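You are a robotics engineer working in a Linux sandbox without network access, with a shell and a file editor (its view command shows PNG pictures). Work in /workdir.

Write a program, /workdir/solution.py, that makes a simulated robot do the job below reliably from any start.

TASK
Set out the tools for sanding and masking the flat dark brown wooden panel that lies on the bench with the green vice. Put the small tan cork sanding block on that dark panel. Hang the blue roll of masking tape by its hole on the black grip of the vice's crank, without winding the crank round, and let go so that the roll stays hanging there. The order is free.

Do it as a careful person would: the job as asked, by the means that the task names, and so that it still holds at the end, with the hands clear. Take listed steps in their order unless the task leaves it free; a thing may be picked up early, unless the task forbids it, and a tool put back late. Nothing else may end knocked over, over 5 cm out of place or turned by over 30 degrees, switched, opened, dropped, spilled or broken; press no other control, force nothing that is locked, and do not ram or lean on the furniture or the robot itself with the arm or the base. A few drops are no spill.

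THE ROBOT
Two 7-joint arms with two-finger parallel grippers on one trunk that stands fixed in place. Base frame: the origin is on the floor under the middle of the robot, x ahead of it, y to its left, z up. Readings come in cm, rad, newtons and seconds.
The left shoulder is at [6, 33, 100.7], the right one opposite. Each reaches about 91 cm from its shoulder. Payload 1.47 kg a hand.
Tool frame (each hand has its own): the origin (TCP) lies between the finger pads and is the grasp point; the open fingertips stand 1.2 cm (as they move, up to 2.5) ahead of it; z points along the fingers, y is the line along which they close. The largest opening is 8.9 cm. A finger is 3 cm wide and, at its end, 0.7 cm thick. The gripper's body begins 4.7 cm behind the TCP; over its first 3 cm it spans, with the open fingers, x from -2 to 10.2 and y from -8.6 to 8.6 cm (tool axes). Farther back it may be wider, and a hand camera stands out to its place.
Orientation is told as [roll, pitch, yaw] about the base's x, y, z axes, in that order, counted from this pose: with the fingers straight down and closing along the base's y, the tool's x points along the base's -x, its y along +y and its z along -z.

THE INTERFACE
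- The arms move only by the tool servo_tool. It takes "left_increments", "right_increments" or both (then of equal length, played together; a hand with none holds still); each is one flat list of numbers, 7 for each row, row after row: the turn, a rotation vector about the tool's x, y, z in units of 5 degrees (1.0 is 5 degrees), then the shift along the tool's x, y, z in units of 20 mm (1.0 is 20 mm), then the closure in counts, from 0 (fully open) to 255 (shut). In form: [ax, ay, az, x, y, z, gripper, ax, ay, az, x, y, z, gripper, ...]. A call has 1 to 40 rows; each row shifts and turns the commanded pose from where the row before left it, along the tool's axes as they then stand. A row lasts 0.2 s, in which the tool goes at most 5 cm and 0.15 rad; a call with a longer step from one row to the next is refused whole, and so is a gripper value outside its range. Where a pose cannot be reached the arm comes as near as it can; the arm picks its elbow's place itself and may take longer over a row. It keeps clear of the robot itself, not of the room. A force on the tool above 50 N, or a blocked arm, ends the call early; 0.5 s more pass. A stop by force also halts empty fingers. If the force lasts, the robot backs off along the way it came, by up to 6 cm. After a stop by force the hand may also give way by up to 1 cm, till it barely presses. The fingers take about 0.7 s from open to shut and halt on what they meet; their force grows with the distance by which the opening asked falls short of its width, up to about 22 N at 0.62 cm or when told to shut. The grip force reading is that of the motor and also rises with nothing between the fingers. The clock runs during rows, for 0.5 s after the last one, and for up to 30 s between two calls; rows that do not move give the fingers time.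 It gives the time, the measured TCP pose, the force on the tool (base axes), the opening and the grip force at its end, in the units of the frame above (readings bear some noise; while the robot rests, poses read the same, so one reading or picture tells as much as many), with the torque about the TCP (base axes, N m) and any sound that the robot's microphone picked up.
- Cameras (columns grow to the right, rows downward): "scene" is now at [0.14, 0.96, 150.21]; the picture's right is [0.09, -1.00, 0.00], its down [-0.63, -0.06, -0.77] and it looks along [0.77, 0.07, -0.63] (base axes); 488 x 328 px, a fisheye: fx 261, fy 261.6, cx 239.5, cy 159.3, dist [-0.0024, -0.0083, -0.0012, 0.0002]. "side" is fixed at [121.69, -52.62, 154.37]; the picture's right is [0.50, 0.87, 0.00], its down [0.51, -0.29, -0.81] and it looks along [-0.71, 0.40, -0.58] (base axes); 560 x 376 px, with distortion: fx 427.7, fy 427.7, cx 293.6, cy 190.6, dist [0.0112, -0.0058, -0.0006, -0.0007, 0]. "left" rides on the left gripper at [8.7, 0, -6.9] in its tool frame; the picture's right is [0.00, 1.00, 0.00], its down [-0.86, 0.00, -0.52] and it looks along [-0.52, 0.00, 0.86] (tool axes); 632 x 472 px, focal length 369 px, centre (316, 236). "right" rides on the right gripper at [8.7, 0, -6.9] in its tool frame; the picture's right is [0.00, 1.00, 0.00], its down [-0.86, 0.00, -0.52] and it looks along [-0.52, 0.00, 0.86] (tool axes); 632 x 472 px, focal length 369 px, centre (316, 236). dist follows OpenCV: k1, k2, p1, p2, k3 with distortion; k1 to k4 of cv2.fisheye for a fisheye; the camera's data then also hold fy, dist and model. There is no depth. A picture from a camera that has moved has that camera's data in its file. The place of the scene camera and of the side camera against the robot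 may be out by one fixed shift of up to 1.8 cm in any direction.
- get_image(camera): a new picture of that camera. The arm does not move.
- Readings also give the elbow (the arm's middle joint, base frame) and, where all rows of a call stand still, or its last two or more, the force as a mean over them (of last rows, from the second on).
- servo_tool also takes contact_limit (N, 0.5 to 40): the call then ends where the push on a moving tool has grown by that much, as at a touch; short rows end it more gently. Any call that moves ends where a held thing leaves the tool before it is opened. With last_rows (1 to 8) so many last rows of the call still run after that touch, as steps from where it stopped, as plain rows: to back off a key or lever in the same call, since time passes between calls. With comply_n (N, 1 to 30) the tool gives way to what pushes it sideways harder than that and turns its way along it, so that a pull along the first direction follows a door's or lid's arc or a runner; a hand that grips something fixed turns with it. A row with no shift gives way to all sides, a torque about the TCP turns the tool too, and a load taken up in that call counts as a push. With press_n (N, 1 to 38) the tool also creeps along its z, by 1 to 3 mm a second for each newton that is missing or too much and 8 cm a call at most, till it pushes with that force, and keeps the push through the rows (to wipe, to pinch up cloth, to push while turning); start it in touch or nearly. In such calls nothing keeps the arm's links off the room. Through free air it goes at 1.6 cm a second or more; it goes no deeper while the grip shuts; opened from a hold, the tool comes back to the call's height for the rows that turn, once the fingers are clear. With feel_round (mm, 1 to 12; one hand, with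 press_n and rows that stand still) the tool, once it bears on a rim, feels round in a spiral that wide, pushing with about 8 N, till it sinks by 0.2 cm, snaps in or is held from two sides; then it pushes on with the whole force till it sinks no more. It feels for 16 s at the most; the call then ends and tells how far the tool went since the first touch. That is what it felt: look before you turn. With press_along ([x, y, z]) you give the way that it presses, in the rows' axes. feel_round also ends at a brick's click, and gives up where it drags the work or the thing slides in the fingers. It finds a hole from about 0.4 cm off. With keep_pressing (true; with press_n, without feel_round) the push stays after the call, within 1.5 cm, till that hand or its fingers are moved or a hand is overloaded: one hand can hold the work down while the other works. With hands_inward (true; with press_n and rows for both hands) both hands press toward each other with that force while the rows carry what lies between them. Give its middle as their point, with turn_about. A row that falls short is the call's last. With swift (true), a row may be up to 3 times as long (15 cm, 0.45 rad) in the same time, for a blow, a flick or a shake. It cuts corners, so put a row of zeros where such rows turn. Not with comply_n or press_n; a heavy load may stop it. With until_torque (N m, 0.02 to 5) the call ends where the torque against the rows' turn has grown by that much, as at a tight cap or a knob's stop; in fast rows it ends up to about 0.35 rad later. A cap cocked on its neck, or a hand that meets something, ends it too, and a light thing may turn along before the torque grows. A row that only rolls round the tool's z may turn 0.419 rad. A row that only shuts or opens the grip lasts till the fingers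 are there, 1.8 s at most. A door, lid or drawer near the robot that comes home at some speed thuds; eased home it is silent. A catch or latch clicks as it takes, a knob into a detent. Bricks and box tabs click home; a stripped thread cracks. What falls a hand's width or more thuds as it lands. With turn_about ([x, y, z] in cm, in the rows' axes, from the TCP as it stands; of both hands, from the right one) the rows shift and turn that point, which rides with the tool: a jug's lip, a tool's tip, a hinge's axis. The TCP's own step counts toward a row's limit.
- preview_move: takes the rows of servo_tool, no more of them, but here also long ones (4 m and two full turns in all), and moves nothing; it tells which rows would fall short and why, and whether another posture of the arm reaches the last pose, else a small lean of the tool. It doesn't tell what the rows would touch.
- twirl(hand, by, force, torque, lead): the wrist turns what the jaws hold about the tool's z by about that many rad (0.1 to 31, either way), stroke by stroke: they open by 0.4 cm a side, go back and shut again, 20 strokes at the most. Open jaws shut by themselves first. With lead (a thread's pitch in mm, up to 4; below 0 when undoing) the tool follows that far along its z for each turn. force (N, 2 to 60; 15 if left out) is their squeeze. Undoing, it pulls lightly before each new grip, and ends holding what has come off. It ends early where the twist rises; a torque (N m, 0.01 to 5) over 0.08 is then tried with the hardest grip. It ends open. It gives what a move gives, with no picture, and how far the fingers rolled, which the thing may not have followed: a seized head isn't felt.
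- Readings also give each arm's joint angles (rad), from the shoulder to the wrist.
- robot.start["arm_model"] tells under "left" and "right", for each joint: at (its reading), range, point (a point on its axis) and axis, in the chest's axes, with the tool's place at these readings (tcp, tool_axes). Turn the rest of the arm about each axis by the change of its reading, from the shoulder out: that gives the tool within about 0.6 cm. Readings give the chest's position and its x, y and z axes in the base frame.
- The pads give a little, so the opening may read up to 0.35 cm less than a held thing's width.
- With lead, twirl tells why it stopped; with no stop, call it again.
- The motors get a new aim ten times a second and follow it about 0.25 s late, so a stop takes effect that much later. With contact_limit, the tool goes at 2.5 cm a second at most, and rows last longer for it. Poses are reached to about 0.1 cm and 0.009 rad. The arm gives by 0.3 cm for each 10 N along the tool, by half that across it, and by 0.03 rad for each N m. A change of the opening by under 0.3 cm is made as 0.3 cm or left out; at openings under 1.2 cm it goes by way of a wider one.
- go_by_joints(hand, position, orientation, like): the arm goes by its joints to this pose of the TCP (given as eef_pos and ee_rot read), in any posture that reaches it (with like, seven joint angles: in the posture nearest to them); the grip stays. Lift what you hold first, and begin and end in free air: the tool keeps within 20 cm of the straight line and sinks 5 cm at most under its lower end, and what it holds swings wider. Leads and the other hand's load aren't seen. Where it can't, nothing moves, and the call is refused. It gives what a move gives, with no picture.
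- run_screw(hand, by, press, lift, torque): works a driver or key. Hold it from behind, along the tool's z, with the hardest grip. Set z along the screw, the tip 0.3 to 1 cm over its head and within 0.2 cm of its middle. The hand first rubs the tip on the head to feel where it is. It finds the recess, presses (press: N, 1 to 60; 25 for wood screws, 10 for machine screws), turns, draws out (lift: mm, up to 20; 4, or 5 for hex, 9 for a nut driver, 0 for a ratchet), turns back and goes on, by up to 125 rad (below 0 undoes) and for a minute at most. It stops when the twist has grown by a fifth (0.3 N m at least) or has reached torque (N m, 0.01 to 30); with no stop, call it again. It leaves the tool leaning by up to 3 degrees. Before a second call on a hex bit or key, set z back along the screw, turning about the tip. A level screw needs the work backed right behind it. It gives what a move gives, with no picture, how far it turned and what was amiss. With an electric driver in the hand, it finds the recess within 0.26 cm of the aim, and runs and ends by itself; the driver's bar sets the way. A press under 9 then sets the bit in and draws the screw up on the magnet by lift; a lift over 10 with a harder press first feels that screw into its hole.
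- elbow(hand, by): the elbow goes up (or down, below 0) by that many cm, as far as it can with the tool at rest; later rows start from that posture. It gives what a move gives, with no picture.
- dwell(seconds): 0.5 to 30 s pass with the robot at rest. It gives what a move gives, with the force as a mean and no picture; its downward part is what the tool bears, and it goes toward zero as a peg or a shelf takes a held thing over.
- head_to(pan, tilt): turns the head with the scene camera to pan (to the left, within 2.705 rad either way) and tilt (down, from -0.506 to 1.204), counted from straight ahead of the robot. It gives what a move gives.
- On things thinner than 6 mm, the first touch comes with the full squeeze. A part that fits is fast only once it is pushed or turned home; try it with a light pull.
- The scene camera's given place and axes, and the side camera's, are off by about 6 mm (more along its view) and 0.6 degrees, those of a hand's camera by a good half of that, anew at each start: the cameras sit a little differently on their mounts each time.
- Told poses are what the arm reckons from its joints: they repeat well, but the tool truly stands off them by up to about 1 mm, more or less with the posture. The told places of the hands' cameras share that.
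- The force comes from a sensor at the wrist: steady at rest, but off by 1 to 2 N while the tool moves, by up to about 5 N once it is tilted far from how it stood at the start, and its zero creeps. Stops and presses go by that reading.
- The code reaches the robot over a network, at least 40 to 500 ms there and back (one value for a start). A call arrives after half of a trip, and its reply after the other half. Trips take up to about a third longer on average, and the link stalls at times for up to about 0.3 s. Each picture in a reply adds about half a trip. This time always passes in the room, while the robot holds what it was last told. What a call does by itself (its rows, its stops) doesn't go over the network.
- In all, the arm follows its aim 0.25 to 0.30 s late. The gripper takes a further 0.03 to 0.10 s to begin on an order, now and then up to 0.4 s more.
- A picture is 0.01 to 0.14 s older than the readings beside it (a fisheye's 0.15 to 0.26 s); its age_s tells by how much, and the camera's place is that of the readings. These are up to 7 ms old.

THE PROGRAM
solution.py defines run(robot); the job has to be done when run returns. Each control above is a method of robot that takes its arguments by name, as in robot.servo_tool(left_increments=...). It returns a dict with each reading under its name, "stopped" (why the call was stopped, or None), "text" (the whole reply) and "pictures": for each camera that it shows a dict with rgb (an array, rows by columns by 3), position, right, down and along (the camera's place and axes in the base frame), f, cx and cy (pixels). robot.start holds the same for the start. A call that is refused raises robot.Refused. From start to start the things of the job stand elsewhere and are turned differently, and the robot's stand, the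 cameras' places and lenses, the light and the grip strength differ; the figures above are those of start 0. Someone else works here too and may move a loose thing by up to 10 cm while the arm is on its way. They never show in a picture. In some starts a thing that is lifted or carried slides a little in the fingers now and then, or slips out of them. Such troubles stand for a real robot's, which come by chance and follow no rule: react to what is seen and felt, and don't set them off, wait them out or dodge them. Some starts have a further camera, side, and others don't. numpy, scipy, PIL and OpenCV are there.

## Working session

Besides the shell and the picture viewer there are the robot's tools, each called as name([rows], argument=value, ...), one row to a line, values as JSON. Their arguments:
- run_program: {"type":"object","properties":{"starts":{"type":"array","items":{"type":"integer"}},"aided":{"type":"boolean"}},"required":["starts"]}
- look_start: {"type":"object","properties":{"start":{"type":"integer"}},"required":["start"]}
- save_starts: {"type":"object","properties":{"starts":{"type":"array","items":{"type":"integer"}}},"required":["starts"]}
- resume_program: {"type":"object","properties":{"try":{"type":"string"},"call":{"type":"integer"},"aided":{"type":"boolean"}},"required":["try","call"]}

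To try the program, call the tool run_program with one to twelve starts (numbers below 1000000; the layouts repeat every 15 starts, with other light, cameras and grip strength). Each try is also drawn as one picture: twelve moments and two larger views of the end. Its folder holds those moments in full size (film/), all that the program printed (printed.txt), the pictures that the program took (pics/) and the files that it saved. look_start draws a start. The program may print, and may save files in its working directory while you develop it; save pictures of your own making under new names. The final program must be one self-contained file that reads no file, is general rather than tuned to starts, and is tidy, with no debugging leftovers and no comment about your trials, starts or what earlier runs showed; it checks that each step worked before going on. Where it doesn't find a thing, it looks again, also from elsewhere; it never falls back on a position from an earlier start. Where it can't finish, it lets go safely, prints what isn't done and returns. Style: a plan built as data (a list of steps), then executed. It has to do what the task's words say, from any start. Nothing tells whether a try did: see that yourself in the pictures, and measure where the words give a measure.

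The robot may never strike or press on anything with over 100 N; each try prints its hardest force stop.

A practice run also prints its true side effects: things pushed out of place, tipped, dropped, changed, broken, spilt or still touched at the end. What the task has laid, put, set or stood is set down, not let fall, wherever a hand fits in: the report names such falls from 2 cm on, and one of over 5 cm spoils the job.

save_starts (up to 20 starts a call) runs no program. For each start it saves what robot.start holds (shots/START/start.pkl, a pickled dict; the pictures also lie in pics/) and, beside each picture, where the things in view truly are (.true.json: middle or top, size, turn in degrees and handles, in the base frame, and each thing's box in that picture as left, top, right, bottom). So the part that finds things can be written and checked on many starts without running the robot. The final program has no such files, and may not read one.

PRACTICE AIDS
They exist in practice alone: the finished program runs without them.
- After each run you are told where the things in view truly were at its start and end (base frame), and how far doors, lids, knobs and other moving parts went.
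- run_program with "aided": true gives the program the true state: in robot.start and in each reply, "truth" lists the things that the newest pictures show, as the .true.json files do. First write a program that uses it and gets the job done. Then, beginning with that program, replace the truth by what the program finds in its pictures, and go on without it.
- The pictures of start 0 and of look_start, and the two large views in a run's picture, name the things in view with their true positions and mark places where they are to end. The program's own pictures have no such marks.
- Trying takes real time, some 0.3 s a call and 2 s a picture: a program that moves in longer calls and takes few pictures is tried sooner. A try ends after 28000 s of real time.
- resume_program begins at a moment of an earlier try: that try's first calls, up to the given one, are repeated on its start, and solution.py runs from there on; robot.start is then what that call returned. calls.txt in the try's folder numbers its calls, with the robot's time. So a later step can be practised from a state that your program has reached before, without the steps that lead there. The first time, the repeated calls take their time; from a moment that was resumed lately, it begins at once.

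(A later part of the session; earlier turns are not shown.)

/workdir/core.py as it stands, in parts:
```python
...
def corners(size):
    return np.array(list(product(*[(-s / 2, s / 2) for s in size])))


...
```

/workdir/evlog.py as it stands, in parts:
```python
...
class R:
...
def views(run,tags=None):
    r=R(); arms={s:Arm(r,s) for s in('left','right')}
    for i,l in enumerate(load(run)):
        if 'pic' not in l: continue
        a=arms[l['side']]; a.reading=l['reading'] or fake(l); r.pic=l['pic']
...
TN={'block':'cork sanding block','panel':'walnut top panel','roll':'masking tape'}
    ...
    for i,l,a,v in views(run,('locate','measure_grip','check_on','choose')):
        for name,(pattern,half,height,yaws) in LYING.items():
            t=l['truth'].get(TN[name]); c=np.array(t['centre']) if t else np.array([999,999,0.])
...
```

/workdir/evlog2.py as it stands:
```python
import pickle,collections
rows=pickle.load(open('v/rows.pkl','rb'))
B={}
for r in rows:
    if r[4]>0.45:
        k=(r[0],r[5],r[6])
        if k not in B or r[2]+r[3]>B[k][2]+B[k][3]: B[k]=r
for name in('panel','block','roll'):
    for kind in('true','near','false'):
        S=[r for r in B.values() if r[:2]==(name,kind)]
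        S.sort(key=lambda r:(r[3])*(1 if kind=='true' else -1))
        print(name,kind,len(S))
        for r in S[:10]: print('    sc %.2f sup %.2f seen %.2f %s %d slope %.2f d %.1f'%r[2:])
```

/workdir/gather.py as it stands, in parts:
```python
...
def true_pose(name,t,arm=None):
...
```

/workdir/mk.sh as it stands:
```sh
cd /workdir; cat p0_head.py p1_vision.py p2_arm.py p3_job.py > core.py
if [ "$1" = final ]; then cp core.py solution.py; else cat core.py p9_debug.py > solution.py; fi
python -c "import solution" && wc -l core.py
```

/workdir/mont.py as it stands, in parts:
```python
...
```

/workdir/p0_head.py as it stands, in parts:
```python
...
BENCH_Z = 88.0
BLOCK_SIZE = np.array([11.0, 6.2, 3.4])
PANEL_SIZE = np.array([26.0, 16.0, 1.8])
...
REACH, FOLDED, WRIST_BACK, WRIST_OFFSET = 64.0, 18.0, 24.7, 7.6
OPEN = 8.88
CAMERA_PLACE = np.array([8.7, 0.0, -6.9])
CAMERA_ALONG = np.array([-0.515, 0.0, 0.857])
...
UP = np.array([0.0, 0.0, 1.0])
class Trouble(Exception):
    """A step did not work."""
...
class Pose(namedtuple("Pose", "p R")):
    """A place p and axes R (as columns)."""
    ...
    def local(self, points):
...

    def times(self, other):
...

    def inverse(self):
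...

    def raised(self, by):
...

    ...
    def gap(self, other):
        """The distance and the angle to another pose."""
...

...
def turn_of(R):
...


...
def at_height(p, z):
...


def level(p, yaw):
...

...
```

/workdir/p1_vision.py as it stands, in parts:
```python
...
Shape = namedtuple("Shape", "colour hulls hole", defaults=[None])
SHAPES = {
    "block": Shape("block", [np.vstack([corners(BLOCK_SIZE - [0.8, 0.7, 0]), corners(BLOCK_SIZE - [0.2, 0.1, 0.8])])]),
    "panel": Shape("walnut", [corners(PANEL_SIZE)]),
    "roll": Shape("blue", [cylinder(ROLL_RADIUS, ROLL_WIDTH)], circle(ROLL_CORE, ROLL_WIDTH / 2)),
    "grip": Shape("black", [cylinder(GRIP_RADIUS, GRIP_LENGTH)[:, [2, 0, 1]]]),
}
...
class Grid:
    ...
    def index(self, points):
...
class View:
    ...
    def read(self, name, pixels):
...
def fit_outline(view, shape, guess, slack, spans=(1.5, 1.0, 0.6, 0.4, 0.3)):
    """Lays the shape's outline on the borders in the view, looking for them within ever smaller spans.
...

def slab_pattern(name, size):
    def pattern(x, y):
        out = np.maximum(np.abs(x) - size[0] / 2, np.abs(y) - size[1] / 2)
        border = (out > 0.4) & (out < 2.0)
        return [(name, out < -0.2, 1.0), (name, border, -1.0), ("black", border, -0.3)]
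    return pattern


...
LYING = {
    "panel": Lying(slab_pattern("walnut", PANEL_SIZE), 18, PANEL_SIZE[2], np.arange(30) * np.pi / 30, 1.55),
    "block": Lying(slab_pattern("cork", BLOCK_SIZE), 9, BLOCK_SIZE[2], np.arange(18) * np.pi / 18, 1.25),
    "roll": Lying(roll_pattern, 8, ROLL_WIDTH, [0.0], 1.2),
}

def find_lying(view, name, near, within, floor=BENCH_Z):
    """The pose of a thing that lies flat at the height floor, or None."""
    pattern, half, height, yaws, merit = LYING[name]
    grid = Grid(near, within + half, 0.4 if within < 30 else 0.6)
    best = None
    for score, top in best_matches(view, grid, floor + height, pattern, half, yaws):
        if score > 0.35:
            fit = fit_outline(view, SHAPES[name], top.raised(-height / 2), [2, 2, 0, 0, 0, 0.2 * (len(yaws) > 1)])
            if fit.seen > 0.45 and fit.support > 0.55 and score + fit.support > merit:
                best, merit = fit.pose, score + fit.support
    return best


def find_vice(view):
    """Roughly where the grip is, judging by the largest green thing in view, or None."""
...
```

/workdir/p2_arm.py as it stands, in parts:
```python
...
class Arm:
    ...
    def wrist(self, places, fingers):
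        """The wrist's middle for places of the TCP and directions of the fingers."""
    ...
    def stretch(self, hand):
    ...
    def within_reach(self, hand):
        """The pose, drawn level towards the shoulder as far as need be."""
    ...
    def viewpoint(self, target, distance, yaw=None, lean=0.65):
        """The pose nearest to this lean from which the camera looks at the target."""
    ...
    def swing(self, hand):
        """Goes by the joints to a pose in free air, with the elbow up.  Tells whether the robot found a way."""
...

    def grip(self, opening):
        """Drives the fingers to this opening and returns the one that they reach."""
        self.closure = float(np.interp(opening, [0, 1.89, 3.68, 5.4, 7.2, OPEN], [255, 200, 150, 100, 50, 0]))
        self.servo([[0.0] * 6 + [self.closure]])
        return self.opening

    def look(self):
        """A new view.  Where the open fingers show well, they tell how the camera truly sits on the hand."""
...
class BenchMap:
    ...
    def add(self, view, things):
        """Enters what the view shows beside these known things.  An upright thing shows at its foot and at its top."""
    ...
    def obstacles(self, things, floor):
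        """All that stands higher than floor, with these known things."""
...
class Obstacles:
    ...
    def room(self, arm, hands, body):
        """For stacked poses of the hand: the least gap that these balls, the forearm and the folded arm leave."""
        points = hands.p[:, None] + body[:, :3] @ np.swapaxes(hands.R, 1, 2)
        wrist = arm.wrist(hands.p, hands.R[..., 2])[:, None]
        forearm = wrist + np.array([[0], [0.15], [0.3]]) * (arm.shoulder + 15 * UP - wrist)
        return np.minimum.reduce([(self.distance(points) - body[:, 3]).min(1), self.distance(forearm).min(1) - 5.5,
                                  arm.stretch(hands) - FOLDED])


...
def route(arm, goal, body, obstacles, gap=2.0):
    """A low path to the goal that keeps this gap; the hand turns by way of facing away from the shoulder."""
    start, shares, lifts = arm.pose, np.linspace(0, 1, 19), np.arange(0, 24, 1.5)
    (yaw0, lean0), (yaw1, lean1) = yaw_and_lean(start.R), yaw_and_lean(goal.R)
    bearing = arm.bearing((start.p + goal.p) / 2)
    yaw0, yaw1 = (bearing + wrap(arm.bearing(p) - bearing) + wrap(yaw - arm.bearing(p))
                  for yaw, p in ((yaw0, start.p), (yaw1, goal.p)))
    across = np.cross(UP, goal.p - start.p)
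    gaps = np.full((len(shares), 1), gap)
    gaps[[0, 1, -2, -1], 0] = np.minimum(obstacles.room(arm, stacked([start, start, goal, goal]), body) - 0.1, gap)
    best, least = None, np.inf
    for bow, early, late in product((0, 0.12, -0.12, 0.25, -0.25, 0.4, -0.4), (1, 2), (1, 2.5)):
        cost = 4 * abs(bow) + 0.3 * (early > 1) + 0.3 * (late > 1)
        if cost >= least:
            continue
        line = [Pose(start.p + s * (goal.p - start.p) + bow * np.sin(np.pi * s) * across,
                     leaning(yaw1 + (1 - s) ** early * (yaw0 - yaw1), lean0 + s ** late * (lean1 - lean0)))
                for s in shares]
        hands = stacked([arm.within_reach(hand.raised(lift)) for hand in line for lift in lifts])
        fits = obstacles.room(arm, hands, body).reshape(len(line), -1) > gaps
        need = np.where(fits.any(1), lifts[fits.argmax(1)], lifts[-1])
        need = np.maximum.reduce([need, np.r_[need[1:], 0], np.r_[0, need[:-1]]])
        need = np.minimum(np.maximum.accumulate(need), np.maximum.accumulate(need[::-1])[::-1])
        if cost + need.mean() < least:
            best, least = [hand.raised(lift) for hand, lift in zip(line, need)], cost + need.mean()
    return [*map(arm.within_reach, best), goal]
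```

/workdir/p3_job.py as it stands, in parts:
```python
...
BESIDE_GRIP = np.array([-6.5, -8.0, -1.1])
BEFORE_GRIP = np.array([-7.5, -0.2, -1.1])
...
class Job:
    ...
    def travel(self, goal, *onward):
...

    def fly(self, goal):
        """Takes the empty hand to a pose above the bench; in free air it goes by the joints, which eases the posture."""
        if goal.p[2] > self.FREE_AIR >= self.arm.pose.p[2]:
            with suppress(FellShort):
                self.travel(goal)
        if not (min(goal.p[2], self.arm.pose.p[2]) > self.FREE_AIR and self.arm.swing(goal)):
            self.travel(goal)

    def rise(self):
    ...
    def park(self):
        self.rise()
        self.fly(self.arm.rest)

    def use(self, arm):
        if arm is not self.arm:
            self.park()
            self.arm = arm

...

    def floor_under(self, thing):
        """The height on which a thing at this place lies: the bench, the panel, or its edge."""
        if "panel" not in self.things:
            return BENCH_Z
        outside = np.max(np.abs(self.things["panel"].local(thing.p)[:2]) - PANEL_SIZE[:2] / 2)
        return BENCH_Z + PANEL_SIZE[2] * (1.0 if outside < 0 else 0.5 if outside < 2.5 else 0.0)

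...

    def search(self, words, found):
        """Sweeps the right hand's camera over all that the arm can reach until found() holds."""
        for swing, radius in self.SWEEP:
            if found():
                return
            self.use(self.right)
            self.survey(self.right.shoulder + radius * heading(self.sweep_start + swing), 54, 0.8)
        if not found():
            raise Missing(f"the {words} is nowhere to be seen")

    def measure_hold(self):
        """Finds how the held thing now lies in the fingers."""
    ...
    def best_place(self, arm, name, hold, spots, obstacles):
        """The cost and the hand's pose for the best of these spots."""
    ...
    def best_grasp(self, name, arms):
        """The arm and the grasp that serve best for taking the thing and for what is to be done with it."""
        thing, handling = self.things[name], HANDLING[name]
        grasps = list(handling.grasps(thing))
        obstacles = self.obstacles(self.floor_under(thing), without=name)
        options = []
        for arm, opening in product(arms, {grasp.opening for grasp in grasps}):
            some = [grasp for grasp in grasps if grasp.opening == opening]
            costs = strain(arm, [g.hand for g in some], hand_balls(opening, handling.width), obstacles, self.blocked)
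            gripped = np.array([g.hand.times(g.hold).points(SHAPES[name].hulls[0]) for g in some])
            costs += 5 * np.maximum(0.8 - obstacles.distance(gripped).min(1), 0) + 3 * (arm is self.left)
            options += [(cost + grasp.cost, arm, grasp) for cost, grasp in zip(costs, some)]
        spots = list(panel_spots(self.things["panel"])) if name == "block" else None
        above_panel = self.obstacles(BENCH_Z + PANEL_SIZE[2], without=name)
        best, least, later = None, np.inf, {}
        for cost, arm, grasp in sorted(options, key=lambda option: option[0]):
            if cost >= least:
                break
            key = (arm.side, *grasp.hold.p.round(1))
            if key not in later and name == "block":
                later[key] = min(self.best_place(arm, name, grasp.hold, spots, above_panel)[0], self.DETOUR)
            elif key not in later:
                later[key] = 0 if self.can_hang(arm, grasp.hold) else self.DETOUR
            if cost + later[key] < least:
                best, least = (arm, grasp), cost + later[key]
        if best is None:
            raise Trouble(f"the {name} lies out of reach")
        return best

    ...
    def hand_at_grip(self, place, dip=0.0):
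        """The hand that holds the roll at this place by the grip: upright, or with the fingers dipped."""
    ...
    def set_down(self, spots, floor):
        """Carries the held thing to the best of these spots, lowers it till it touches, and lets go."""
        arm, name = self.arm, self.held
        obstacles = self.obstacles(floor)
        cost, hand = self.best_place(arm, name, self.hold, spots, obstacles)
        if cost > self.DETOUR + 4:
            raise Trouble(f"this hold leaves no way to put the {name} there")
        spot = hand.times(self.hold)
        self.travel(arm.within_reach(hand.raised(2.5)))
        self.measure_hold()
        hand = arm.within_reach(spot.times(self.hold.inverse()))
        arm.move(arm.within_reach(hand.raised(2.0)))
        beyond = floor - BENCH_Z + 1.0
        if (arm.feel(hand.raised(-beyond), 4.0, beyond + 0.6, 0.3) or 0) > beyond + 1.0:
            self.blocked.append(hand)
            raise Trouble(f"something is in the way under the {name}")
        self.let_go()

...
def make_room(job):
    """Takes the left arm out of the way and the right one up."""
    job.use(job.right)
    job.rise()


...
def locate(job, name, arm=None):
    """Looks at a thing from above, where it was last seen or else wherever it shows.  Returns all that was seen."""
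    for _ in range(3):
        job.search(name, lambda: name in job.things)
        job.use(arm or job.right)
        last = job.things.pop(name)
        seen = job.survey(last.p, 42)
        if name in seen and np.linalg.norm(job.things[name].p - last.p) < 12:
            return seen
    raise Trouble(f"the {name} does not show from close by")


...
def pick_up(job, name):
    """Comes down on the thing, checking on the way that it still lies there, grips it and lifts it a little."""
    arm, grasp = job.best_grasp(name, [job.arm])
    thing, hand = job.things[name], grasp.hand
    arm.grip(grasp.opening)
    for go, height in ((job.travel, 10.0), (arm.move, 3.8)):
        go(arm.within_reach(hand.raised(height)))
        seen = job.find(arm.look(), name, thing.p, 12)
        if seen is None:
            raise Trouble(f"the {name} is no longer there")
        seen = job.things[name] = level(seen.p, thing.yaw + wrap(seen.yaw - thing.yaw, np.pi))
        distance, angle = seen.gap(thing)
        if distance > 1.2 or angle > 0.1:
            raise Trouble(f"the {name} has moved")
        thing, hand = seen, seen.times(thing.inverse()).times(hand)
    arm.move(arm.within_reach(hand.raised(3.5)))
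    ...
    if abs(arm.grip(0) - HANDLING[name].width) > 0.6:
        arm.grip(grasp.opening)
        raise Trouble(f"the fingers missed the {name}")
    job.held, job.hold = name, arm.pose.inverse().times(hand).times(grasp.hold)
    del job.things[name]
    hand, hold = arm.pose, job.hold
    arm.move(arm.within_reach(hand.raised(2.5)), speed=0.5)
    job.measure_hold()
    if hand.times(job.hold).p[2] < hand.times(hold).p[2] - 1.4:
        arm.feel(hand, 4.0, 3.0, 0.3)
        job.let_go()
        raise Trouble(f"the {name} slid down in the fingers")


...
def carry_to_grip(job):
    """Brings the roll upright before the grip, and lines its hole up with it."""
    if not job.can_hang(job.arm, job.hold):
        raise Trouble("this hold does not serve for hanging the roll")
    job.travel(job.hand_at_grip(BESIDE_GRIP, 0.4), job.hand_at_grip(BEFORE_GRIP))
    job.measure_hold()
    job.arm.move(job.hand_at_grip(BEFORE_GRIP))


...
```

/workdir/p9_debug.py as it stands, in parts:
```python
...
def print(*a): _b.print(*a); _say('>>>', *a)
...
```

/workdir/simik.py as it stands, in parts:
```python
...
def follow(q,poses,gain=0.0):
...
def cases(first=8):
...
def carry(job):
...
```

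```bash
cd /workdir && cat > simik2.py <<'E'
from simik import *
import inspect
src=inspect.getsource(core.route)
C=list(cases(9))
for name,early,late in(('now',None,None),('e2 l2.5','(2,)','(2.5,)'),('e3 l3','(3,)','(3,)'),('e2 l4','(2,)','(4,)')):
    s=src if early is None else src.replace('(1, 2), (1, 2.5))',f'{early}, {late})')
    exec(s,core.__dict__); out=[]
    for run,job,q0,q1 in C:
        P=carry(job); q,w,l6=follow(q0,P,.03); out.append((max(h.p[2] for h in P),w,l6,q[1]))
    out=np.array(out); print(name)
    for k,n in enumerate(('top','margin','low6','q2')): print('   ',n,' '.join(('%5.0f' if k==0 else '%5.2f')%x for x in out[:,k]))
print('       ',' '.join('%5s'%c[0].split('start')[1] for c in C))
E
python simik2.py
```

```text
now
    top   113    99   111   100    99    99    99   100    99   100    99    99    99    99    99   113    99    99    99    99    99    99    99    99    99   100    99   100    99   100    99   111   100    99
    margin  0.57  0.63  0.56  0.59  0.26  0.64  0.64  0.64  0.58  0.60  0.25  0.61  0.46  0.40  0.62  0.57  0.63  0.24  0.22  0.22  0.43  0.19  0.54  0.61  0.24  0.57  0.63  0.25  0.42  0.24  0.43  0.57  0.56  0.24
    low6  0.85  0.43  1.09  0.41  0.89  0.22  0.53  0.41  0.59  0.29  0.89  0.44  0.35  0.25  0.72  0.87  0.67  0.86  0.86  0.86  0.18  0.05  0.25  0.37  0.88  0.80  0.43  0.88  0.30  0.01  0.38  1.01 -0.06  0.87
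    q2  0.33  0.45  0.28  0.33 -1.61  0.47  0.44  0.48  0.32  0.37 -1.43 -0.71 -1.56 -1.61  0.39  0.31  0.46 -1.62 -1.43 -1.44 -1.59 -1.80 -1.09  0.41 -1.43  0.30  0.45 -1.61 -1.59 -1.76 -1.23  0.30 -1.45 -1.43
e2 l2.5
    top   113    99   113    99    99    99    99    99    99    99    99    99    99    99    99   113    99    99    99    99    99    99    99   100    99    99    99   100    99    99    99   113    99    99
    margin  0.58  0.63  0.60  0.58  0.26  0.64  0.63  0.63  0.58  0.58  0.27  0.58  0.48  0.41  0.63  0.58  0.63  0.24  0.25  0.24  0.53  0.39  0.62  0.60  0.26  0.59  0.63  0.25  0.44  0.38  0.45  0.58  0.59  0.26
    low6  0.75  0.71  0.73  0.66  0.89  0.63  0.66  0.72  0.62  0.60  0.90  0.63  0.36  0.29  0.73  0.74  0.72  0.86  0.86  0.86  0.29  0.26  0.53  0.61  0.88  0.66  0.70  0.88  0.34  0.25  0.46  0.74  0.55  0.88
    q2  0.37  0.44  0.43  0.32 -1.61  0.50  0.43  0.44  0.32  0.33 -1.42  0.39 -1.53 -1.56  0.43  0.36  0.45 -1.62 -1.40 -1.43 -1.49 -1.52 -0.80  0.37 -1.42  0.40  0.43 -1.61 -1.57 -1.52 -1.08  0.37  0.33 -1.42
e3 l3
    top   113    99   113    99    99    99    99    99    99    99    99    99    99    99    99   113    99   100    99    99    99    99    99    99    99    99    99   100    99    99    99   113    99    99
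    margin  0.58  0.63  0.61  0.58  0.29  0.62  0.63  0.63  0.58  0.58  0.29  0.58  0.50  0.41  0.63  0.60  0.63  0.27  0.24  0.27  0.55  0.40  0.59  0.62  0.29  0.60  0.63  0.28  0.45  0.39  0.46  0.59  0.58  0.28
    low6  0.69  0.75  0.67  0.69  0.89  0.74  0.72  0.77  0.64  0.64  0.90  0.70  0.36  0.30  0.73  0.63  0.76  0.86  0.86  0.86  0.30  0.27  0.57  0.59  0.88  0.65  0.74  0.88  0.34  0.26  0.49  0.70  0.61  0.88
    q2  0.38  0.43  0.48  0.32 -1.61  0.42  0.42  0.44  0.32  0.32 -1.41  0.35 -1.52 -1.50  0.43  0.47  0.44 -1.62 -1.44 -1.43 -1.47 -1.47 -0.68  0.43 -1.42  0.45  0.43 -1.61 -1.57 -1.48 -1.01  0.40  0.32 -1.42
e2 l4
    top   113    99   112    99    99    99    99    99    99    99    99    99    99    99    99   112    99    99    99    99    99    99    99    99    99    99    99    99    99    99    99   112    99    99
    margin  0.60  0.63  0.60  0.58  0.32  0.62  0.63  0.63  0.58  0.58  0.32  0.58  0.50  0.42  0.63  0.58  0.63  0.30  0.27  0.29  0.55  0.39  0.60  0.60  0.31  0.59  0.63  0.27  0.45  0.38  0.45  0.58  0.58  0.31
    low6  0.69  0.77  0.71  0.70  0.89  0.77  0.73  0.79  0.66  0.66  0.89  0.70  0.36  0.32  0.77  0.72  0.79  0.86  0.86  0.86  0.30  0.26  0.59  0.66  0.88  0.70  0.77  0.89  0.34  0.25  0.47  0.72  0.63  0.87
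    q2  0.44  0.43  0.47  0.32 -1.63  0.40  0.42  0.44  0.32  0.33 -1.43  0.37 -1.52 -1.43  0.43  0.37  0.44 -1.64 -1.46 -1.44 -1.47 -1.50 -0.72  0.37 -1.43  0.42  0.43 -1.67 -1.56 -1.50 -1.06  0.38  0.32 -1.43
            0     1    10     3     4     5    11    12    13    13    14     6     7     8     9    15    16    19    19    19    22    23    25    28    29   105   106   109   112   113   113   115   118   119
```

```bash
cd /workdir && python - <<'E'
def sub(f,old,new):
    s=open(f).read(); assert s.count(old)==1,(f,old,s.count(old)); open(f,'w').write(s.replace(old,new))
sub('p0_head.py','OPEN = 8.88\n','TRUNK, TRUNK_RADIUS = np.array([-12.0, 0.0]), 17.5\nOPEN = 8.88\n')
sub('p2_arm.py','''the least gap that these balls, the forearm and the folded arm leave."""''','''the least gap that these balls and the arm leave, also to the robot itself."""''')
sub('p2_arm.py','''                                  arm.stretch(hands) - FOLDED])''','''                                  np.linalg.norm(wrist[:, 0, :2] - TRUNK, axis=1) - TRUNK_RADIUS,
                                  arm.stretch(hands) - FOLDED])''')
sub('p2_arm.py','''    """A low path to the goal that keeps this gap; the hand turns by way of facing away from the shoulder."""''','''    """A low path to the goal that keeps this gap.

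    The hand turns by way of facing away from the shoulder, and rather before it leans far, which spares the wrist.
    """''')
sub('p2_arm.py','''    across = np.cross(UP, goal.p - start.p)
''','''    across, leans_far = np.cross(UP, goal.p - start.p), lean1 - lean0 > 0.7
''')
sub('p2_arm.py','''cost = 4 * abs(bow) + 0.3 * (early > 1) + 0.3 * (late > 1)''','''cost = 4 * abs(bow) + 0.5 * ((early > 1) != leans_far) + 0.5 * ((late > 1) != leans_far)''')
sub('p2_arm.py','''    def grip(self, opening):''','''    def raise_elbow(self):
        if self.reading[self.side + "_elbow"][2] < self.shoulder[2] + 15:
            with suppress(self.robot.Refused):
                self.reading = self.robot.elbow(hand=self.side, by=20)

    def grip(self, opening):''')
sub('p1_vision.py','''def find_lying(view, name, near, within, floor=BENCH_Z):
    """The pose of a thing that lies flat at the height floor, or None."""
    pattern, half, height, yaws, merit = LYING[name]
''','''def fit_lying(view, name, guess, least_support):
    """The fit of a thing that lies flat near the guess, or None if too little of its outline shows there."""
    fit = fit_outline(view, SHAPES[name], guess, [2, 2, 0, 0, 0, 0.2 * (len(LYING[name].yaws) > 1)])
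    return fit if fit.seen > 0.45 and fit.support > least_support else None


def find_lying(view, name, near, within, floor):
    """The pose of a thing that lies flat at the height floor, or None."""
    pattern, half, height, yaws, merit = LYING[name]
''')
sub('p1_vision.py','''        if score > 0.35:
            fit = fit_outline(view, SHAPES[name], top.raised(-height / 2), [2, 2, 0, 0, 0, 0.2 * (len(yaws) > 1)])
            if fit.seen > 0.45 and fit.support > 0.55 and score + fit.support > merit:
                best, merit = fit.pose, score + fit.support
''','''        fit = fit_lying(view, name, top.raised(-height / 2), 0.55) if score > 0.35 else None
        if fit is not None and score + fit.support > merit:
            best, merit = fit.pose, score + fit.support
''')
sub('p1_vision.py','''def slab_pattern(name, size):
    def pattern(x, y):
        out = np.maximum(np.abs(x) - size[0] / 2, np.abs(y) - size[1] / 2)
        border = (out > 0.4) & (out < 2.0)
        return [(name, out < -0.2, 1.0), (name, border, -1.0), ("black", border, -0.3)]
    return pattern
''','''def slab_pattern(size, name, *covers):
    """A rectangle of one material, on which things of other materials may lie."""
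    def pattern(x, y):
        out = np.maximum(np.abs(x) - size[0] / 2, np.abs(y) - size[1] / 2)
        border = (out > 0.4) & (out < 2.0)
        return [*((inside, out < -0.2, 1.0) for inside in (name, *covers)), (name, border, -1.0), ("black", border, -0.3)]
    return pattern
''')
sub('p1_vision.py','slab_pattern("walnut", PANEL_SIZE)','slab_pattern(PANEL_SIZE, "walnut", "cork")')
sub('p1_vision.py','slab_pattern("cork", BLOCK_SIZE)','slab_pattern(BLOCK_SIZE, "cork")')
s=open('p3_job.py').read()
a,b=s.index('    def fly(self, goal):'),s.index('    def use(self, arm):')
s=s[:a]+'''    def rise(self, least=FREE_AIR + 2):
        hand = self.arm.pose
        if hand.p[2] < least:
            self.travel(self.arm.within_reach(Pose(at_height(hand.p, least + 3), hand.R)))

    def fly(self, goal):
        """Takes the empty hand to a pose above the bench; in free air it goes by the joints, which eases the posture."""
        if goal.p[2] > self.FREE_AIR:
            with suppress(FellShort):
                self.rise()
        if not (min(goal.p[2], self.arm.pose.p[2]) > self.FREE_AIR and self.arm.swing(goal)):
            self.travel(goal)

'''+s[b:]
s=s.replace('''            self.park()
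''','''            self.fly(self.arm.rest)
''')
a,b=s.index('    def floor_under(self, thing):'),s.index('    def search(self, words, found):')
s=s[:a]+'''    def floor_under(self, name, place):
        """The height on which the thing lies at this place: the bench, the panel, or its edge."""
        if name == "panel" or "panel" not in self.things:
            return BENCH_Z
        outside = np.max(np.abs(self.things["panel"].local(place)[:2]) - PANEL_SIZE[:2] / 2)
        return BENCH_Z + PANEL_SIZE[2] * (1.0 if outside < 0 else 0.5 if outside < 2.5 else 0.0)

    def find(self, view, name, near, within):
        floor = self.floor_under(name, near)
        pose = find_lying(view, name, near, within, floor)
        if pose is not None and self.floor_under(name, pose.p) != floor:
            pose = find_lying(view, name, pose.p, 4, self.floor_under(name, pose.p))
        return pose

    def find_again(self, view, name):
        """A known thing's pose: by its outline if that still fits where it was, else from a search round that place."""
        last = self.things[name]
        height = self.floor_under(name, last.p) + LYING[name].height / 2
        fit = fit_lying(view, name, level(at_height(last.p, height), last.yaw), 0.75)
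        return self.find(view, name, last.p, 12) if fit is None else fit.pose

    def survey(self, target, distance, lean=0.65, sought=None):
        """Looks at a place from above, brings the map up to date and returns the names of the things seen.

        The sought thing is forgotten if it does not show.
        """
        self.fly(self.arm.viewpoint(at_height(target, BENCH_Z), distance, lean=lean))
        if self.arm.opening < OPEN - 0.1:
            self.arm.grip(OPEN)
        view, seen = self.arm.look(), []
        for name in [name for name in LYING if not (name == "roll" and self.hanging)]:
            pose = self.find_again(view, name) if name in self.things else None
            if pose is None and (name == sought or name not in self.things):
                self.things.pop(name, None)
                pose = self.find(view, name, target, 45)
            if pose is not None:
                self.things[name] = pose
                seen.append(name)
        if self.rough_grip is None:
            self.rough_grip = find_vice(view)
        self.map.add(view, self.things)
        return seen

'''+s[b:]
open('p3_job.py','w').write(s)
sub('p3_job.py','self.obstacles(self.floor_under(thing), without=name)','self.obstacles(self.floor_under(name, thing.p), without=name)')
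sub('p3_job.py','''        last = job.things.pop(name)
        seen = job.survey(last.p, 42)
''','''        last = job.things[name]
        seen = job.survey(last.p, 42, sought=name)
''')
sub('p3_job.py','seen = job.find(arm.look(), name, thing.p, 12)','seen = job.find_again(arm.look(), name)')
sub('p3_job.py','''        cost, hand = self.best_place(arm, name, self.hold, spots, obstacles)
        if cost > self.DETOUR + 4:
            raise Trouble(f"this hold leaves no way to put the {name} there")
        spot = hand.times(self.hold)
        self.travel(arm.within_reach(hand.raised(2.5)))
        self.measure_hold()
        hand = arm.within_reach(spot.times(self.hold.inverse()))
''','''        for _ in range(2):
            cost, planned = self.best_place(arm, name, self.hold, spots, obstacles)
            if cost > self.DETOUR + 4:
                raise Trouble(f"this hold leaves no way to put the {name} there")
            spot = planned.times(self.hold)
            self.travel(arm.within_reach(planned.raised(2.5)))
            self.measure_hold()
            hand = spot.times(self.hold.inverse())
            if arm.stretch(hand) < REACH + 0.5 and hand.gap(planned)[1] < 0.1:
                break
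        hand = arm.within_reach(hand)
''')
sub('p3_job.py','''    job.use(job.right)
    job.rise()
''','''    for job.arm in (job.right, job.left):
        job.rise(job.FREE_AIR + 5)
    job.use(job.right)
''')
sub('p3_job.py','''    job.travel(job.hand_at_grip(BESIDE_GRIP, 0.4), job.hand_at_grip(BEFORE_GRIP))
''','''    job.travel(job.hand_at_grip(BESIDE_GRIP, 0.4), job.hand_at_grip(BEFORE_GRIP))
    job.arm.raise_elbow()
''')
sub('p3_job.py','''    for job.arm in (job.right, job.left):
        job.rise(job.FREE_AIR + 5)
''','''    for arm in (job.right, job.left):
        job.arm = arm
        job.rise(job.FREE_AIR + 5)
''')
sub('p3_job.py','''"""Takes the left arm out of the way and the right one up."""''','''"""Takes both hands up and the left arm out of the way."""''')
E
sh mk.sh; cat > evhold.py <<'E'
import sys,glob,re,numpy as np
from evlog import *
from gather import true_pose
for run in sorted(glob.glob('runs/0*_start*')):
    if int(run[5:8])<int(sys.argv[1]) or not glob.glob(run+'/log.pkl'): continue
    out=[]
    for i,l,a,v in views(run,('pick_up block','lay_on')):
        t=l['truth'].get(TN['block'])
        if not t or abs(a.opening-6.15)>.35 or t['tilt']>2: continue
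        P=true_pose('block',t); h=a.pose
        if (h.R.T@P.R)[0,0]<0: P=P.times(level([0,0,0],np.pi))
        hold=h.inverse().times(P)
        for d in([0,0,0],[0,0,1.5],[1.5,0,0]):
            f=fit_outline(v,SHAPES['block'],Pose(P.p+P.R@d,P.R),[1.5,0.2,0.8,0,0.15,0],(2.5,1.5,1.0,0.6,0.4,0.3))
            e=P.inverse().times(f.pose)
            out.append('%4.1f %4.1f %5.2f %.2f;'%(e.p[0],e.p[2],turn_of(e.R)[1],f.support))
        out.append('|')
    print(run[5:].ljust(12),*out[:8])
E
python evhold.py 9
```

```text
1175 core.py
009_start0  
009_start1  
009_start10 
009_start3  
009_start4  
009_start5  
010_start11   0.2 -0.8 -0.05 1.00;  0.1  0.2  0.14 1.00;  0.2 -0.8 -0.05 0.97; |
010_start12  -0.1 -0.8 -0.05 1.00; -0.1 -0.3 -0.03 1.00; -0.1 -0.7 -0.05 1.00; | -0.2 -0.7 -0.03 0.93; -0.1  0.2  0.02 0.88; -0.2 -0.7 -0.03 0.96; |
010_start13   0.2 -0.6  0.01 0.73;  0.1 -0.3  0.03 1.00;  0.3 -0.6  0.01 0.73; |  0.3 -0.4  0.02 1.00;  0.2 -0.0  0.11 1.00;  0.3 -0.4  0.04 1.00; |
010_start14  -0.3 -0.4 -0.00 1.00; -0.3 -0.3  0.01 1.00; -0.3 -0.4 -0.00 1.00; | -0.2 -0.4  0.01 0.89; -0.2 -0.3  0.02 0.89; -0.2 -0.4  0.01 0.89; |
010_start6   -0.2 -0.3  0.02 0.91; -0.1 -0.2  0.04 0.98; -0.2 -0.3  0.03 0.91; |
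010_start7   -0.2 -0.7 -0.03 1.00; -0.2 -0.5 -0.00 0.97; -0.2 -0.7 -0.03 1.00; | -0.2 -0.7 -0.04 1.00; -0.2 -0.5 -0.01 0.97; -0.2 -0.7 -0.04 1.00; |
010_start8    0.1 -0.7 -0.02 0.72;  0.0 -0.2  0.09 1.00;  0.1 -0.7 -0.03 0.72; | -0.2 -0.6 -0.03 0.97; -0.2 -0.5 -0.01 0.97; -0.2 -0.6 -0.03 0.97; |
010_start9    0.1 -0.5 -0.01 0.74;  0.0 -0.0  0.11 1.00;  0.1 -0.6 -0.03 0.86; |  0.1 -0.5 -0.02 0.97;  0.0 -0.1  0.09 1.00;  2.0 -0.4  0.02 0.63; |
011_start15  -0.1 -0.2  0.03 0.91; -0.1 -0.2  0.03 0.89; -0.1 -0.2  0.04 0.91; | -0.0 -0.2  0.01 0.94; -0.0 -0.2  0.01 0.94; -0.0 -0.2  0.01 0.94; |
011_start16   0.1 -0.5  0.00 1.00;  0.0 -0.3  0.04 1.00;  0.1 -0.6  0.00 1.00; |  0.1 -0.3  0.05 1.00;  0.0  0.2  0.15 1.00;  0.1 -0.3  0.04 1.00; |
011_start19  -0.4 -0.4  0.06 1.00; -0.2 -0.1  0.07 1.00; -0.3 -0.4  0.04 1.00; | -0.3 -0.5 -0.01 0.97; -0.3 -0.4  0.01 1.00; -0.3 -0.5 -0.01 0.97; |
011_start22  -0.1 -0.7 -0.03 1.00; -0.1 -0.6 -0.02 0.97; -0.1 -0.7 -0.03 1.00; | -0.2 -0.7 -0.01 1.00; -0.1 -0.6 -0.00 0.97; -0.1 -0.7 -0.01 1.00; |
011_start23  -0.1 -0.6 -0.04 0.91; -0.2  0.2  0.16 0.92; -0.1 -0.6 -0.04 0.88; | -0.1 -0.7 -0.10 0.91;  0.1  0.0  0.05 0.87; -0.1 -0.7 -0.09 0.91; |
011_start25   0.0 -0.2 -0.01 1.00;  0.1 -0.0  0.06 0.96;  0.0 -0.2 -0.00 1.00; | -0.1 -0.2 -0.01 1.00; -0.0  0.0  0.08 1.00; -0.0 -0.2 -0.01 1.00; |
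011_start28   0.2 -0.4  0.03 1.00;  0.2 -0.0  0.10 1.00;  0.2 -0.4  0.04 1.00; |  0.2 -0.3  0.02 1.00;  0.1  0.0  0.11 1.00;  0.2 -0.4  0.03 1.00; |
011_start29  -0.1 -0.5  0.01 1.00; -0.1 -0.4  0.01 1.00; -0.1 -0.5  0.01 1.00; | -0.2 -0.5  0.00 0.86; -0.2 -0.4  0.01 0.89; -0.2 -0.5  0.00 0.89; |
013_start105 -0.2 -0.5 -0.03 1.00; -0.1 -0.3  0.00 1.00; -0.2 -0.5 -0.03 1.00; | -0.2 -0.7 -0.06 0.88; -0.2 -0.3  0.00 0.94; -0.2 -0.6 -0.05 0.88; |
013_start106  0.0 -0.3  0.05 1.00; -0.0  0.3  0.15 1.00;  0.1 -0.4  0.04 1.00; |
013_start109 -0.4 -0.5 -0.01 0.97; -0.4 -0.4 -0.00 0.97; -0.4 -0.5 -0.01 1.00; | -0.3 -0.5 -0.00 0.89; -0.3 -0.4  0.02 0.88; -0.3 -0.5 -0.00 0.89; |
013_start112 -0.1 -0.5 -0.03 0.97; -0.1 -0.4 -0.01 0.97; -0.1 -0.5 -0.03 0.97; | -0.1 -0.6 -0.04 1.00; -0.1 -0.4 -0.02 0.94; -0.1 -0.6 -0.04 0.97; |
013_start113  0.2 -0.5 -0.03 0.92; -0.0 -0.0  0.09 1.00;  0.2 -0.5 -0.02 0.89; | -0.1 -0.4  0.08 1.00; -0.1 -0.3  0.06 1.00; -0.1 -0.4  0.08 1.00; |
013_start115 -0.0 -0.1  0.01 0.98; -0.0  0.0  0.05 0.98; -0.0 -0.1  0.01 0.98; |  0.1 -0.1 -0.02 0.98;  0.1  0.1  0.04 0.98;  0.1 -0.1 -0.02 0.98; |
013_start118  0.3 -0.3  0.03 1.00;  0.2  0.1  0.10 1.00;  0.3 -0.3  0.03 1.00; |  0.2 -0.3  0.02 1.00;  0.2  0.1  0.09 1.00;  0.3 -0.3  0.03 1.00; |
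013_start119 -0.4 -0.6  0.00 1.00; -0.3 -0.5  0.00 1.00; -0.3 -0.6  0.00 1.00; | -0.4 -0.6 -0.00 0.89; -0.3 -0.5  0.01 0.91; -0.3 -0.6  0.00 0.89; |
```

```bash
cd /workdir && cat > evhold2.py <<'E'
import sys,glob,re,numpy as np
from evlog import *
from gather import true_pose
C=[]
for run in sorted(glob.glob('runs/0*_start*')):
    if int(run[5:8])<10 or not glob.glob(run+'/log.pkl'): continue
    n=0
    for i,l,a,v in views(run,('pick_up block','lay_on')):
        t=l['truth'].get(TN['block'])
        if not t or abs(a.opening-6.15)>.35 or t['tilt']>1 or n>1: continue
        P=true_pose('block',t); h=a.pose; n+=1
        if (h.R.T@P.R)[0,0]<0: P=P.times(level([0,0,0],np.pi))
        v.maps={k:v.maps[k] for k in('block','clear')}; C.append((v,P))
for top,side in (([.8,.7,0],[.2,.1,.8]),([1,.9,0],[.3,.3,1]),([1,1,0],[.2,.2,1.4]),([1,1,0],[.4,.4,.8]),([1.2,1.2,0],[.4,.4,1]),([.8,.8,0],[.4,.4,.8]),([1.2,1.2,0],[.2,.2,1.6])):
    S=Shape('block',[np.vstack([corners(BLOCK_SIZE-top),corners(BLOCK_SIZE-side)])]); E=[]
    for v,P in C:
        f=fit_outline(v,S,P,[1.5,0.2,0.8,0,0.15,0],(2.5,1.5,1.0,0.6,0.4,0.3)); e=P.inverse().times(f.pose)
        E.append((e.p[0],e.p[2],turn_of(e.R)[1],f.support))
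    E=np.array(E); print(top,side,'mean',E.mean(0),'sd',E.std(0),'max',np.abs(E[:,:3]).max(0),E[:,3].min().round(2))
E
python evhold2.py
```

```text
[0.8, 0.7, 0] [0.2, 0.1, 0.8] mean [-0.05 -0.49 -0.01  0.95] sd [0.2  0.17 0.03 0.08] max [0.41 0.79 0.1 ] 0.72
[1, 0.9, 0] [0.3, 0.3, 1] mean [-0.01 -0.17 -0.02  0.97] sd [0.1  0.16 0.04 0.06] max [0.23 0.52 0.12] 0.67
[1, 1, 0] [0.2, 0.2, 1.4] mean [ 0.01 -0.12 -0.01  0.93] sd [0.09 0.15 0.04 0.1 ] max [0.22 0.43 0.12] 0.65
[1, 1, 0] [0.4, 0.4, 0.8] mean [ 0.   -0.12 -0.02  0.96] sd [0.08 0.15 0.03 0.06] max [0.23 0.43 0.12] 0.67
[1.2, 1.2, 0] [0.4, 0.4, 1] mean [ 0.02 -0.04 -0.02  0.97] sd [0.07 0.16 0.03 0.06] max [0.24 0.37 0.12] 0.71
[0.8, 0.8, 0] [0.4, 0.4, 0.8] mean [-0.   -0.12 -0.02  0.97] sd [0.09 0.15 0.03 0.04] max [0.23 0.45 0.12] 0.86
[1.2, 1.2, 0] [0.2, 0.2, 1.6] mean [ 0.04 -0.02 -0.01  0.91] sd [0.09 0.15 0.03 0.13] max [0.23 0.4  0.11] 0.64
```

```bash
cd /workdir && python - <<'E'
def sub(f,old,new):
    s=open(f).read(); assert s.count(old)==1,(f,old,s.count(old)); open(f,'w').write(s.replace(old,new))
sub('p1_vision.py','corners(BLOCK_SIZE - [0.8, 0.7, 0]), corners(BLOCK_SIZE - [0.2, 0.1, 0.8])','corners(BLOCK_SIZE - [0.9, 0.9, 0]), corners(BLOCK_SIZE - [0.4, 0.4, 0.8])')
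sub('p3_job.py','hand.times(hold).p[2] - 1.4','hand.times(hold).p[2] - 1.0')
sub('evlog.py','(pattern,half,height,yaws) in','(pattern,half,height,yaws,_) in')
E
sh mk.sh; time python evlog.py runs/009_* runs/010_* runs/011_* runs/013_*
```

```text
1175 core.py
panel true 218
    sc 0.51 sup 0.44 seen 0.67 010_start6 1 slope 1.04 d 0.9
    sc 0.53 sup 0.45 seen 0.68 010_start6 6 slope 0.53 d 0.7
    sc 0.44 sup 0.62 seen 0.47 010_start8 24 slope 0.96 d 0.8
    sc 0.56 sup 0.65 seen 0.64 011_start15 4 slope 0.63 d 1.2
    sc 0.58 sup 0.67 seen 0.46 009_start1 0 slope 0.79 d 0.2
    sc 0.57 sup 0.77 seen 0.49 013_start112 33 slope 0.78 d 0.8
    sc 0.57 sup 0.77 seen 0.49 009_start1 3 slope 0.80 d 0.6
    sc 0.58 sup 0.79 seen 0.47 013_start112 24 slope 0.87 d 0.9
panel near 416
    sc 0.51 sup 0.82 seen 0.46 010_start14 14 slope 0.97 d 6.9
    sc 0.74 sup 0.57 seen 1.00 010_start11 5 slope 0.15 d 3.2
    sc 0.71 sup 0.59 seen 0.78 011_start15 6 slope 0.73 d 5.4
    sc 0.63 sup 0.67 seen 0.62 009_start5 1 slope 0.97 d 1.9
    sc 0.51 sup 0.79 seen 0.46 011_start29 13 slope 0.97 d 6.9
    sc 0.71 sup 0.57 seen 0.75 013_start105 6 slope 0.75 d 4.6
    sc 0.71 sup 0.57 seen 1.00 009_start5 4 slope 0.37 d 3.2
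    sc 0.58 sup 0.69 seen 0.54 013_start119 6 slope 0.85 d 7.0
panel false 170
    sc 0.78 sup 0.69 seen 1.00 009_start4 2 slope 0.73 d 40.1
    sc 0.76 sup 0.68 seen 1.00 011_start19 5 slope 0.84 d 45.3
    sc 0.70 sup 0.67 seen 0.76 013_start112 5 slope 1.09 d 42.1
    sc 0.70 sup 0.67 seen 0.75 013_start112 34 slope 1.09 d 42.1
    sc 0.70 sup 0.67 seen 0.75 013_start112 52 slope 1.10 d 42.2
    sc 0.71 sup 0.65 seen 0.71 009_start4 1 slope 0.92 d 46.4
    sc 0.71 sup 0.63 seen 0.75 011_start25 5 slope 1.09 d 56.0
    sc 0.70 sup 0.63 seen 0.72 009_start4 15 slope 0.92 d 46.4
block true 364
    sc 0.40 sup 0.31 seen 1.00 009_start10 5 slope 0.73 d 0.7
    sc 0.46 sup 0.31 seen 0.93 013_start113 3 slope 0.76 d 1.0
    sc 0.45 sup 0.35 seen 1.00 011_start25 5 slope 0.80 d 1.0
    sc 0.35 sup 0.49 seen 0.71 011_start29 5 slope 0.66 d 1.2
    sc 0.46 sup 0.42 seen 1.00 009_start10 6 slope 0.27 d 0.4
    sc 0.48 sup 0.40 seen 1.00 013_start118 1 slope 1.00 d 1.2
    sc 0.45 sup 0.54 seen 1.00 010_start8 4 slope 0.48 d 1.0
    sc 0.47 sup 0.53 seen 1.00 013_start112 4 slope 0.37 d 1.2
block near 339
    sc 0.84 sup 0.66 seen 0.82 011_start16 2 slope 1.30 d 2.0
    sc 0.82 sup 0.66 seen 0.85 009_start1 2 slope 1.30 d 2.3
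    sc 0.81 sup 0.61 seen 0.92 013_start106 2 slope 1.27 d 3.1
    sc 0.82 sup 0.57 seen 0.96 009_start3 2 slope 1.29 d 3.3
    sc 0.41 sup 0.76 seen 0.68 011_start29 4 slope 0.26 d 1.5
    sc 0.61 sup 0.52 seen 0.58 009_start4 5 slope 1.30 d 1.5
    sc 0.40 sup 0.73 seen 0.76 010_start14 5 slope 0.27 d 2.4
    sc 0.51 sup 0.58 seen 1.00 010_start13 6 slope 0.30 d 1.3
block false 297
    sc 0.52 sup 0.77 seen 0.60 010_start6 6 slope 0.84 d 33.8
    sc 0.70 sup 0.58 seen 0.90 013_start119 2 slope 0.27 d 40.6
    sc 0.68 sup 0.60 seen 0.88 011_start29 2 slope 0.27 d 40.7
    sc 0.62 sup 0.59 seen 0.92 009_start3 2 slope 0.27 d 41.4
    sc 0.53 sup 0.68 seen 0.69 010_start11 13 slope 0.93 d 13.8
    sc 0.57 sup 0.63 seen 0.72 013_start112 37 slope 0.78 d 33.8
    sc 0.59 sup 0.59 seen 0.85 009_start4 5 slope 0.26 d 41.0
    sc 0.54 sup 0.63 seen 0.72 013_start112 55 slope 0.78 d 33.8
roll true 210
    sc 0.40 sup 1.00 seen 0.47 013_start115 12 slope 0.60 d 0.4
    sc 0.43 sup 1.00 seen 0.52 010_start11 0 slope 0.47 d 0.6
    sc 0.44 sup 1.00 seen 0.52 013_start115 6 slope 0.37 d 0.4
    sc 0.45 sup 0.99 seen 0.49 010_start12 4 slope 0.50 d 0.3
    sc 0.44 sup 1.00 seen 0.50 009_start10 6 slope 0.38 d 0.2
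    sc 0.45 sup 1.00 seen 0.48 011_start25 7 slope 0.36 d 0.2
    sc 0.46 sup 1.00 seen 0.47 013_start112 1 slope 0.53 d 0.3
    sc 0.71 sup 0.76 seen 0.80 011_start25 5 slope 0.63 d 0.1
roll near 1
    sc 0.33 sup 0.11 seen 1.00 010_start12 4 slope 0.67 d 9.3
roll false 22
    sc 0.36 sup 0.13 seen 1.00 013_start113 12 slope 0.37 d 36.7
    sc 0.35 sup 0.13 seen 1.00 013_start113 33 slope 0.37 d 36.7
    sc 0.34 sup 0.14 seen 0.98 011_start23 21 slope 0.37 d 63.7
    sc 0.33 sup 0.15 seen 1.00 013_start113 60 slope 0.36 d 63.9
    sc 0.35 sup 0.13 seen 1.00 013_start113 17 slope 0.37 d 36.7
    sc 0.35 sup 0.12 seen 1.00 013_start113 38 slope 0.37 d 36.7
    sc 0.30 sup 0.17 seen 0.90 013_start112 5 slope 0.25 d 43.7
    sc 0.34 sup 0.13 seen 1.00 013_start113 22 slope 0.36 d 36.7
real	2m4.101s
user	2m3.965s
sys	0m0.308s
```

```bash
cd /workdir && sed -i 's/S.sort(key=lambda r:(r\[3\])/S.sort(key=lambda r:(r[2]+r[3])/; s/for name in(.panel.,.block.,.roll.)/for name in("panel","block")/; s/for kind in(.true.,.near.,.false.)/for kind in("true","false")/; s/S\[:10\]/S[:(16 if kind=="true" else 5)]/' evlog2.py && python evlog2.py; python showmaps.py cork,walnut 010_start6:6 013_start119:2 009_start4:2 013_start112:5 011_start29:4 010_start11:13
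```

```text
panel true 213
    sc 0.58 sup 0.67 seen 0.46 009_start1 0 slope 0.79 d 0.2
    sc 0.57 sup 0.77 seen 0.49 013_start112 33 slope 0.78 d 0.8
    sc 0.57 sup 0.77 seen 0.49 009_start1 3 slope 0.80 d 0.6
    sc 0.58 sup 0.79 seen 0.47 013_start112 24 slope 0.87 d 0.9
    sc 0.55 sup 0.85 seen 0.54 013_start109 5 slope 0.55 d 0.6
    sc 0.58 sup 0.82 seen 0.56 013_start112 38 slope 0.38 d 0.2
    sc 0.58 sup 0.82 seen 0.56 013_start112 56 slope 0.38 d 0.2
    sc 0.80 sup 0.62 seen 0.78 013_start118 17 slope 0.69 d 0.6
    sc 0.58 sup 0.85 seen 0.47 013_start112 19 slope 0.87 d 0.8
    sc 0.58 sup 0.86 seen 0.51 013_start112 51 slope 0.78 d 0.8
    sc 0.52 sup 0.94 seen 0.46 010_start7 23 slope 0.94 d 0.6
    sc 0.54 sup 0.92 seen 0.51 013_start109 29 slope 0.55 d 0.7
    sc 0.76 sup 0.71 seen 1.00 013_start112 53 slope 0.81 d 0.4
    sc 0.69 sup 0.79 seen 0.65 010_start12 3 slope 0.74 d 0.2
    sc 0.57 sup 0.90 seen 0.57 010_start12 13 slope 0.79 d 0.2
    sc 0.55 sup 0.94 seen 0.49 011_start28 1 slope 1.18 d 0.7
panel false 59
    sc 0.78 sup 0.69 seen 1.00 009_start4 2 slope 0.73 d 40.1
    sc 0.58 sup 0.57 seen 0.94 009_start4 6 slope 0.15 d 35.3
    sc 0.62 sup 0.51 seen 1.00 009_start4 13 slope 0.25 d 35.9
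    sc 0.37 sup 0.39 seen 0.46 011_start23 1 slope 1.27 d 14.1
    sc 0.48 sup 0.22 seen 0.71 010_start11 3 slope 0.81 d 16.2
block true 291
    sc 0.30 sup 0.97 seen 0.46 013_start118 13 slope 0.82 d 0.2
    sc 0.32 sup 0.97 seen 0.47 010_start13 25 slope 0.81 d 0.5
    sc 0.39 sup 0.91 seen 0.49 010_start13 0 slope 0.94 d 0.5
    sc 0.45 sup 0.89 seen 0.50 013_start118 0 slope 0.94 d 0.7
    sc 0.53 sup 0.80 seen 0.57 009_start10 0 slope 0.94 d 0.8
    sc 0.45 sup 0.89 seen 0.50 013_start118 3 slope 0.94 d 0.5
    sc 0.38 sup 0.97 seen 0.49 010_start12 13 slope 0.80 d 0.1
    sc 0.41 sup 0.94 seen 0.50 010_start13 3 slope 0.94 d 0.5
    sc 0.51 sup 0.88 seen 0.57 009_start10 3 slope 0.94 d 0.8
    sc 0.46 sup 0.97 seen 0.49 010_start14 4 slope 0.31 d 0.3
    sc 0.59 sup 0.85 seen 0.54 009_start4 1 slope 0.76 d 0.3
    sc 0.45 sup 1.00 seen 0.50 011_start29 3 slope 0.31 d 0.3
    sc 0.45 sup 1.00 seen 0.50 011_start29 0 slope 0.31 d 0.4
    sc 0.45 sup 1.00 seen 0.51 013_start119 10 slope 0.37 d 0.3
    sc 0.50 sup 0.97 seen 0.51 013_start109 2 slope 1.35 d 0.2
    sc 0.55 sup 0.95 seen 0.57 010_start13 32 slope 0.81 d 0.4
block false 58
    sc 0.57 sup 0.63 seen 0.72 013_start112 37 slope 0.78 d 33.8
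    sc 0.59 sup 0.59 seen 0.85 009_start4 5 slope 0.26 d 41.0
    sc 0.54 sup 0.63 seen 0.72 013_start112 55 slope 0.78 d 33.8
    sc 0.66 sup 0.51 seen 1.00 009_start4 13 slope 0.74 d 99.7
    sc 0.71 sup 0.46 seen 1.00 011_start19 5 slope 1.16 d 98.7
010_start6 6 [226.91 183.24 137.57]
013_start119 2 [211.37 172.6  129.93]
009_start4 2 [213.41 174.98 132.19]
013_start112 5 [250.91 213.09 168.2 ]
011_start29 4 [185.11 159.33 119.56]
010_start11 13 [228.73 191.36 149.56]
```

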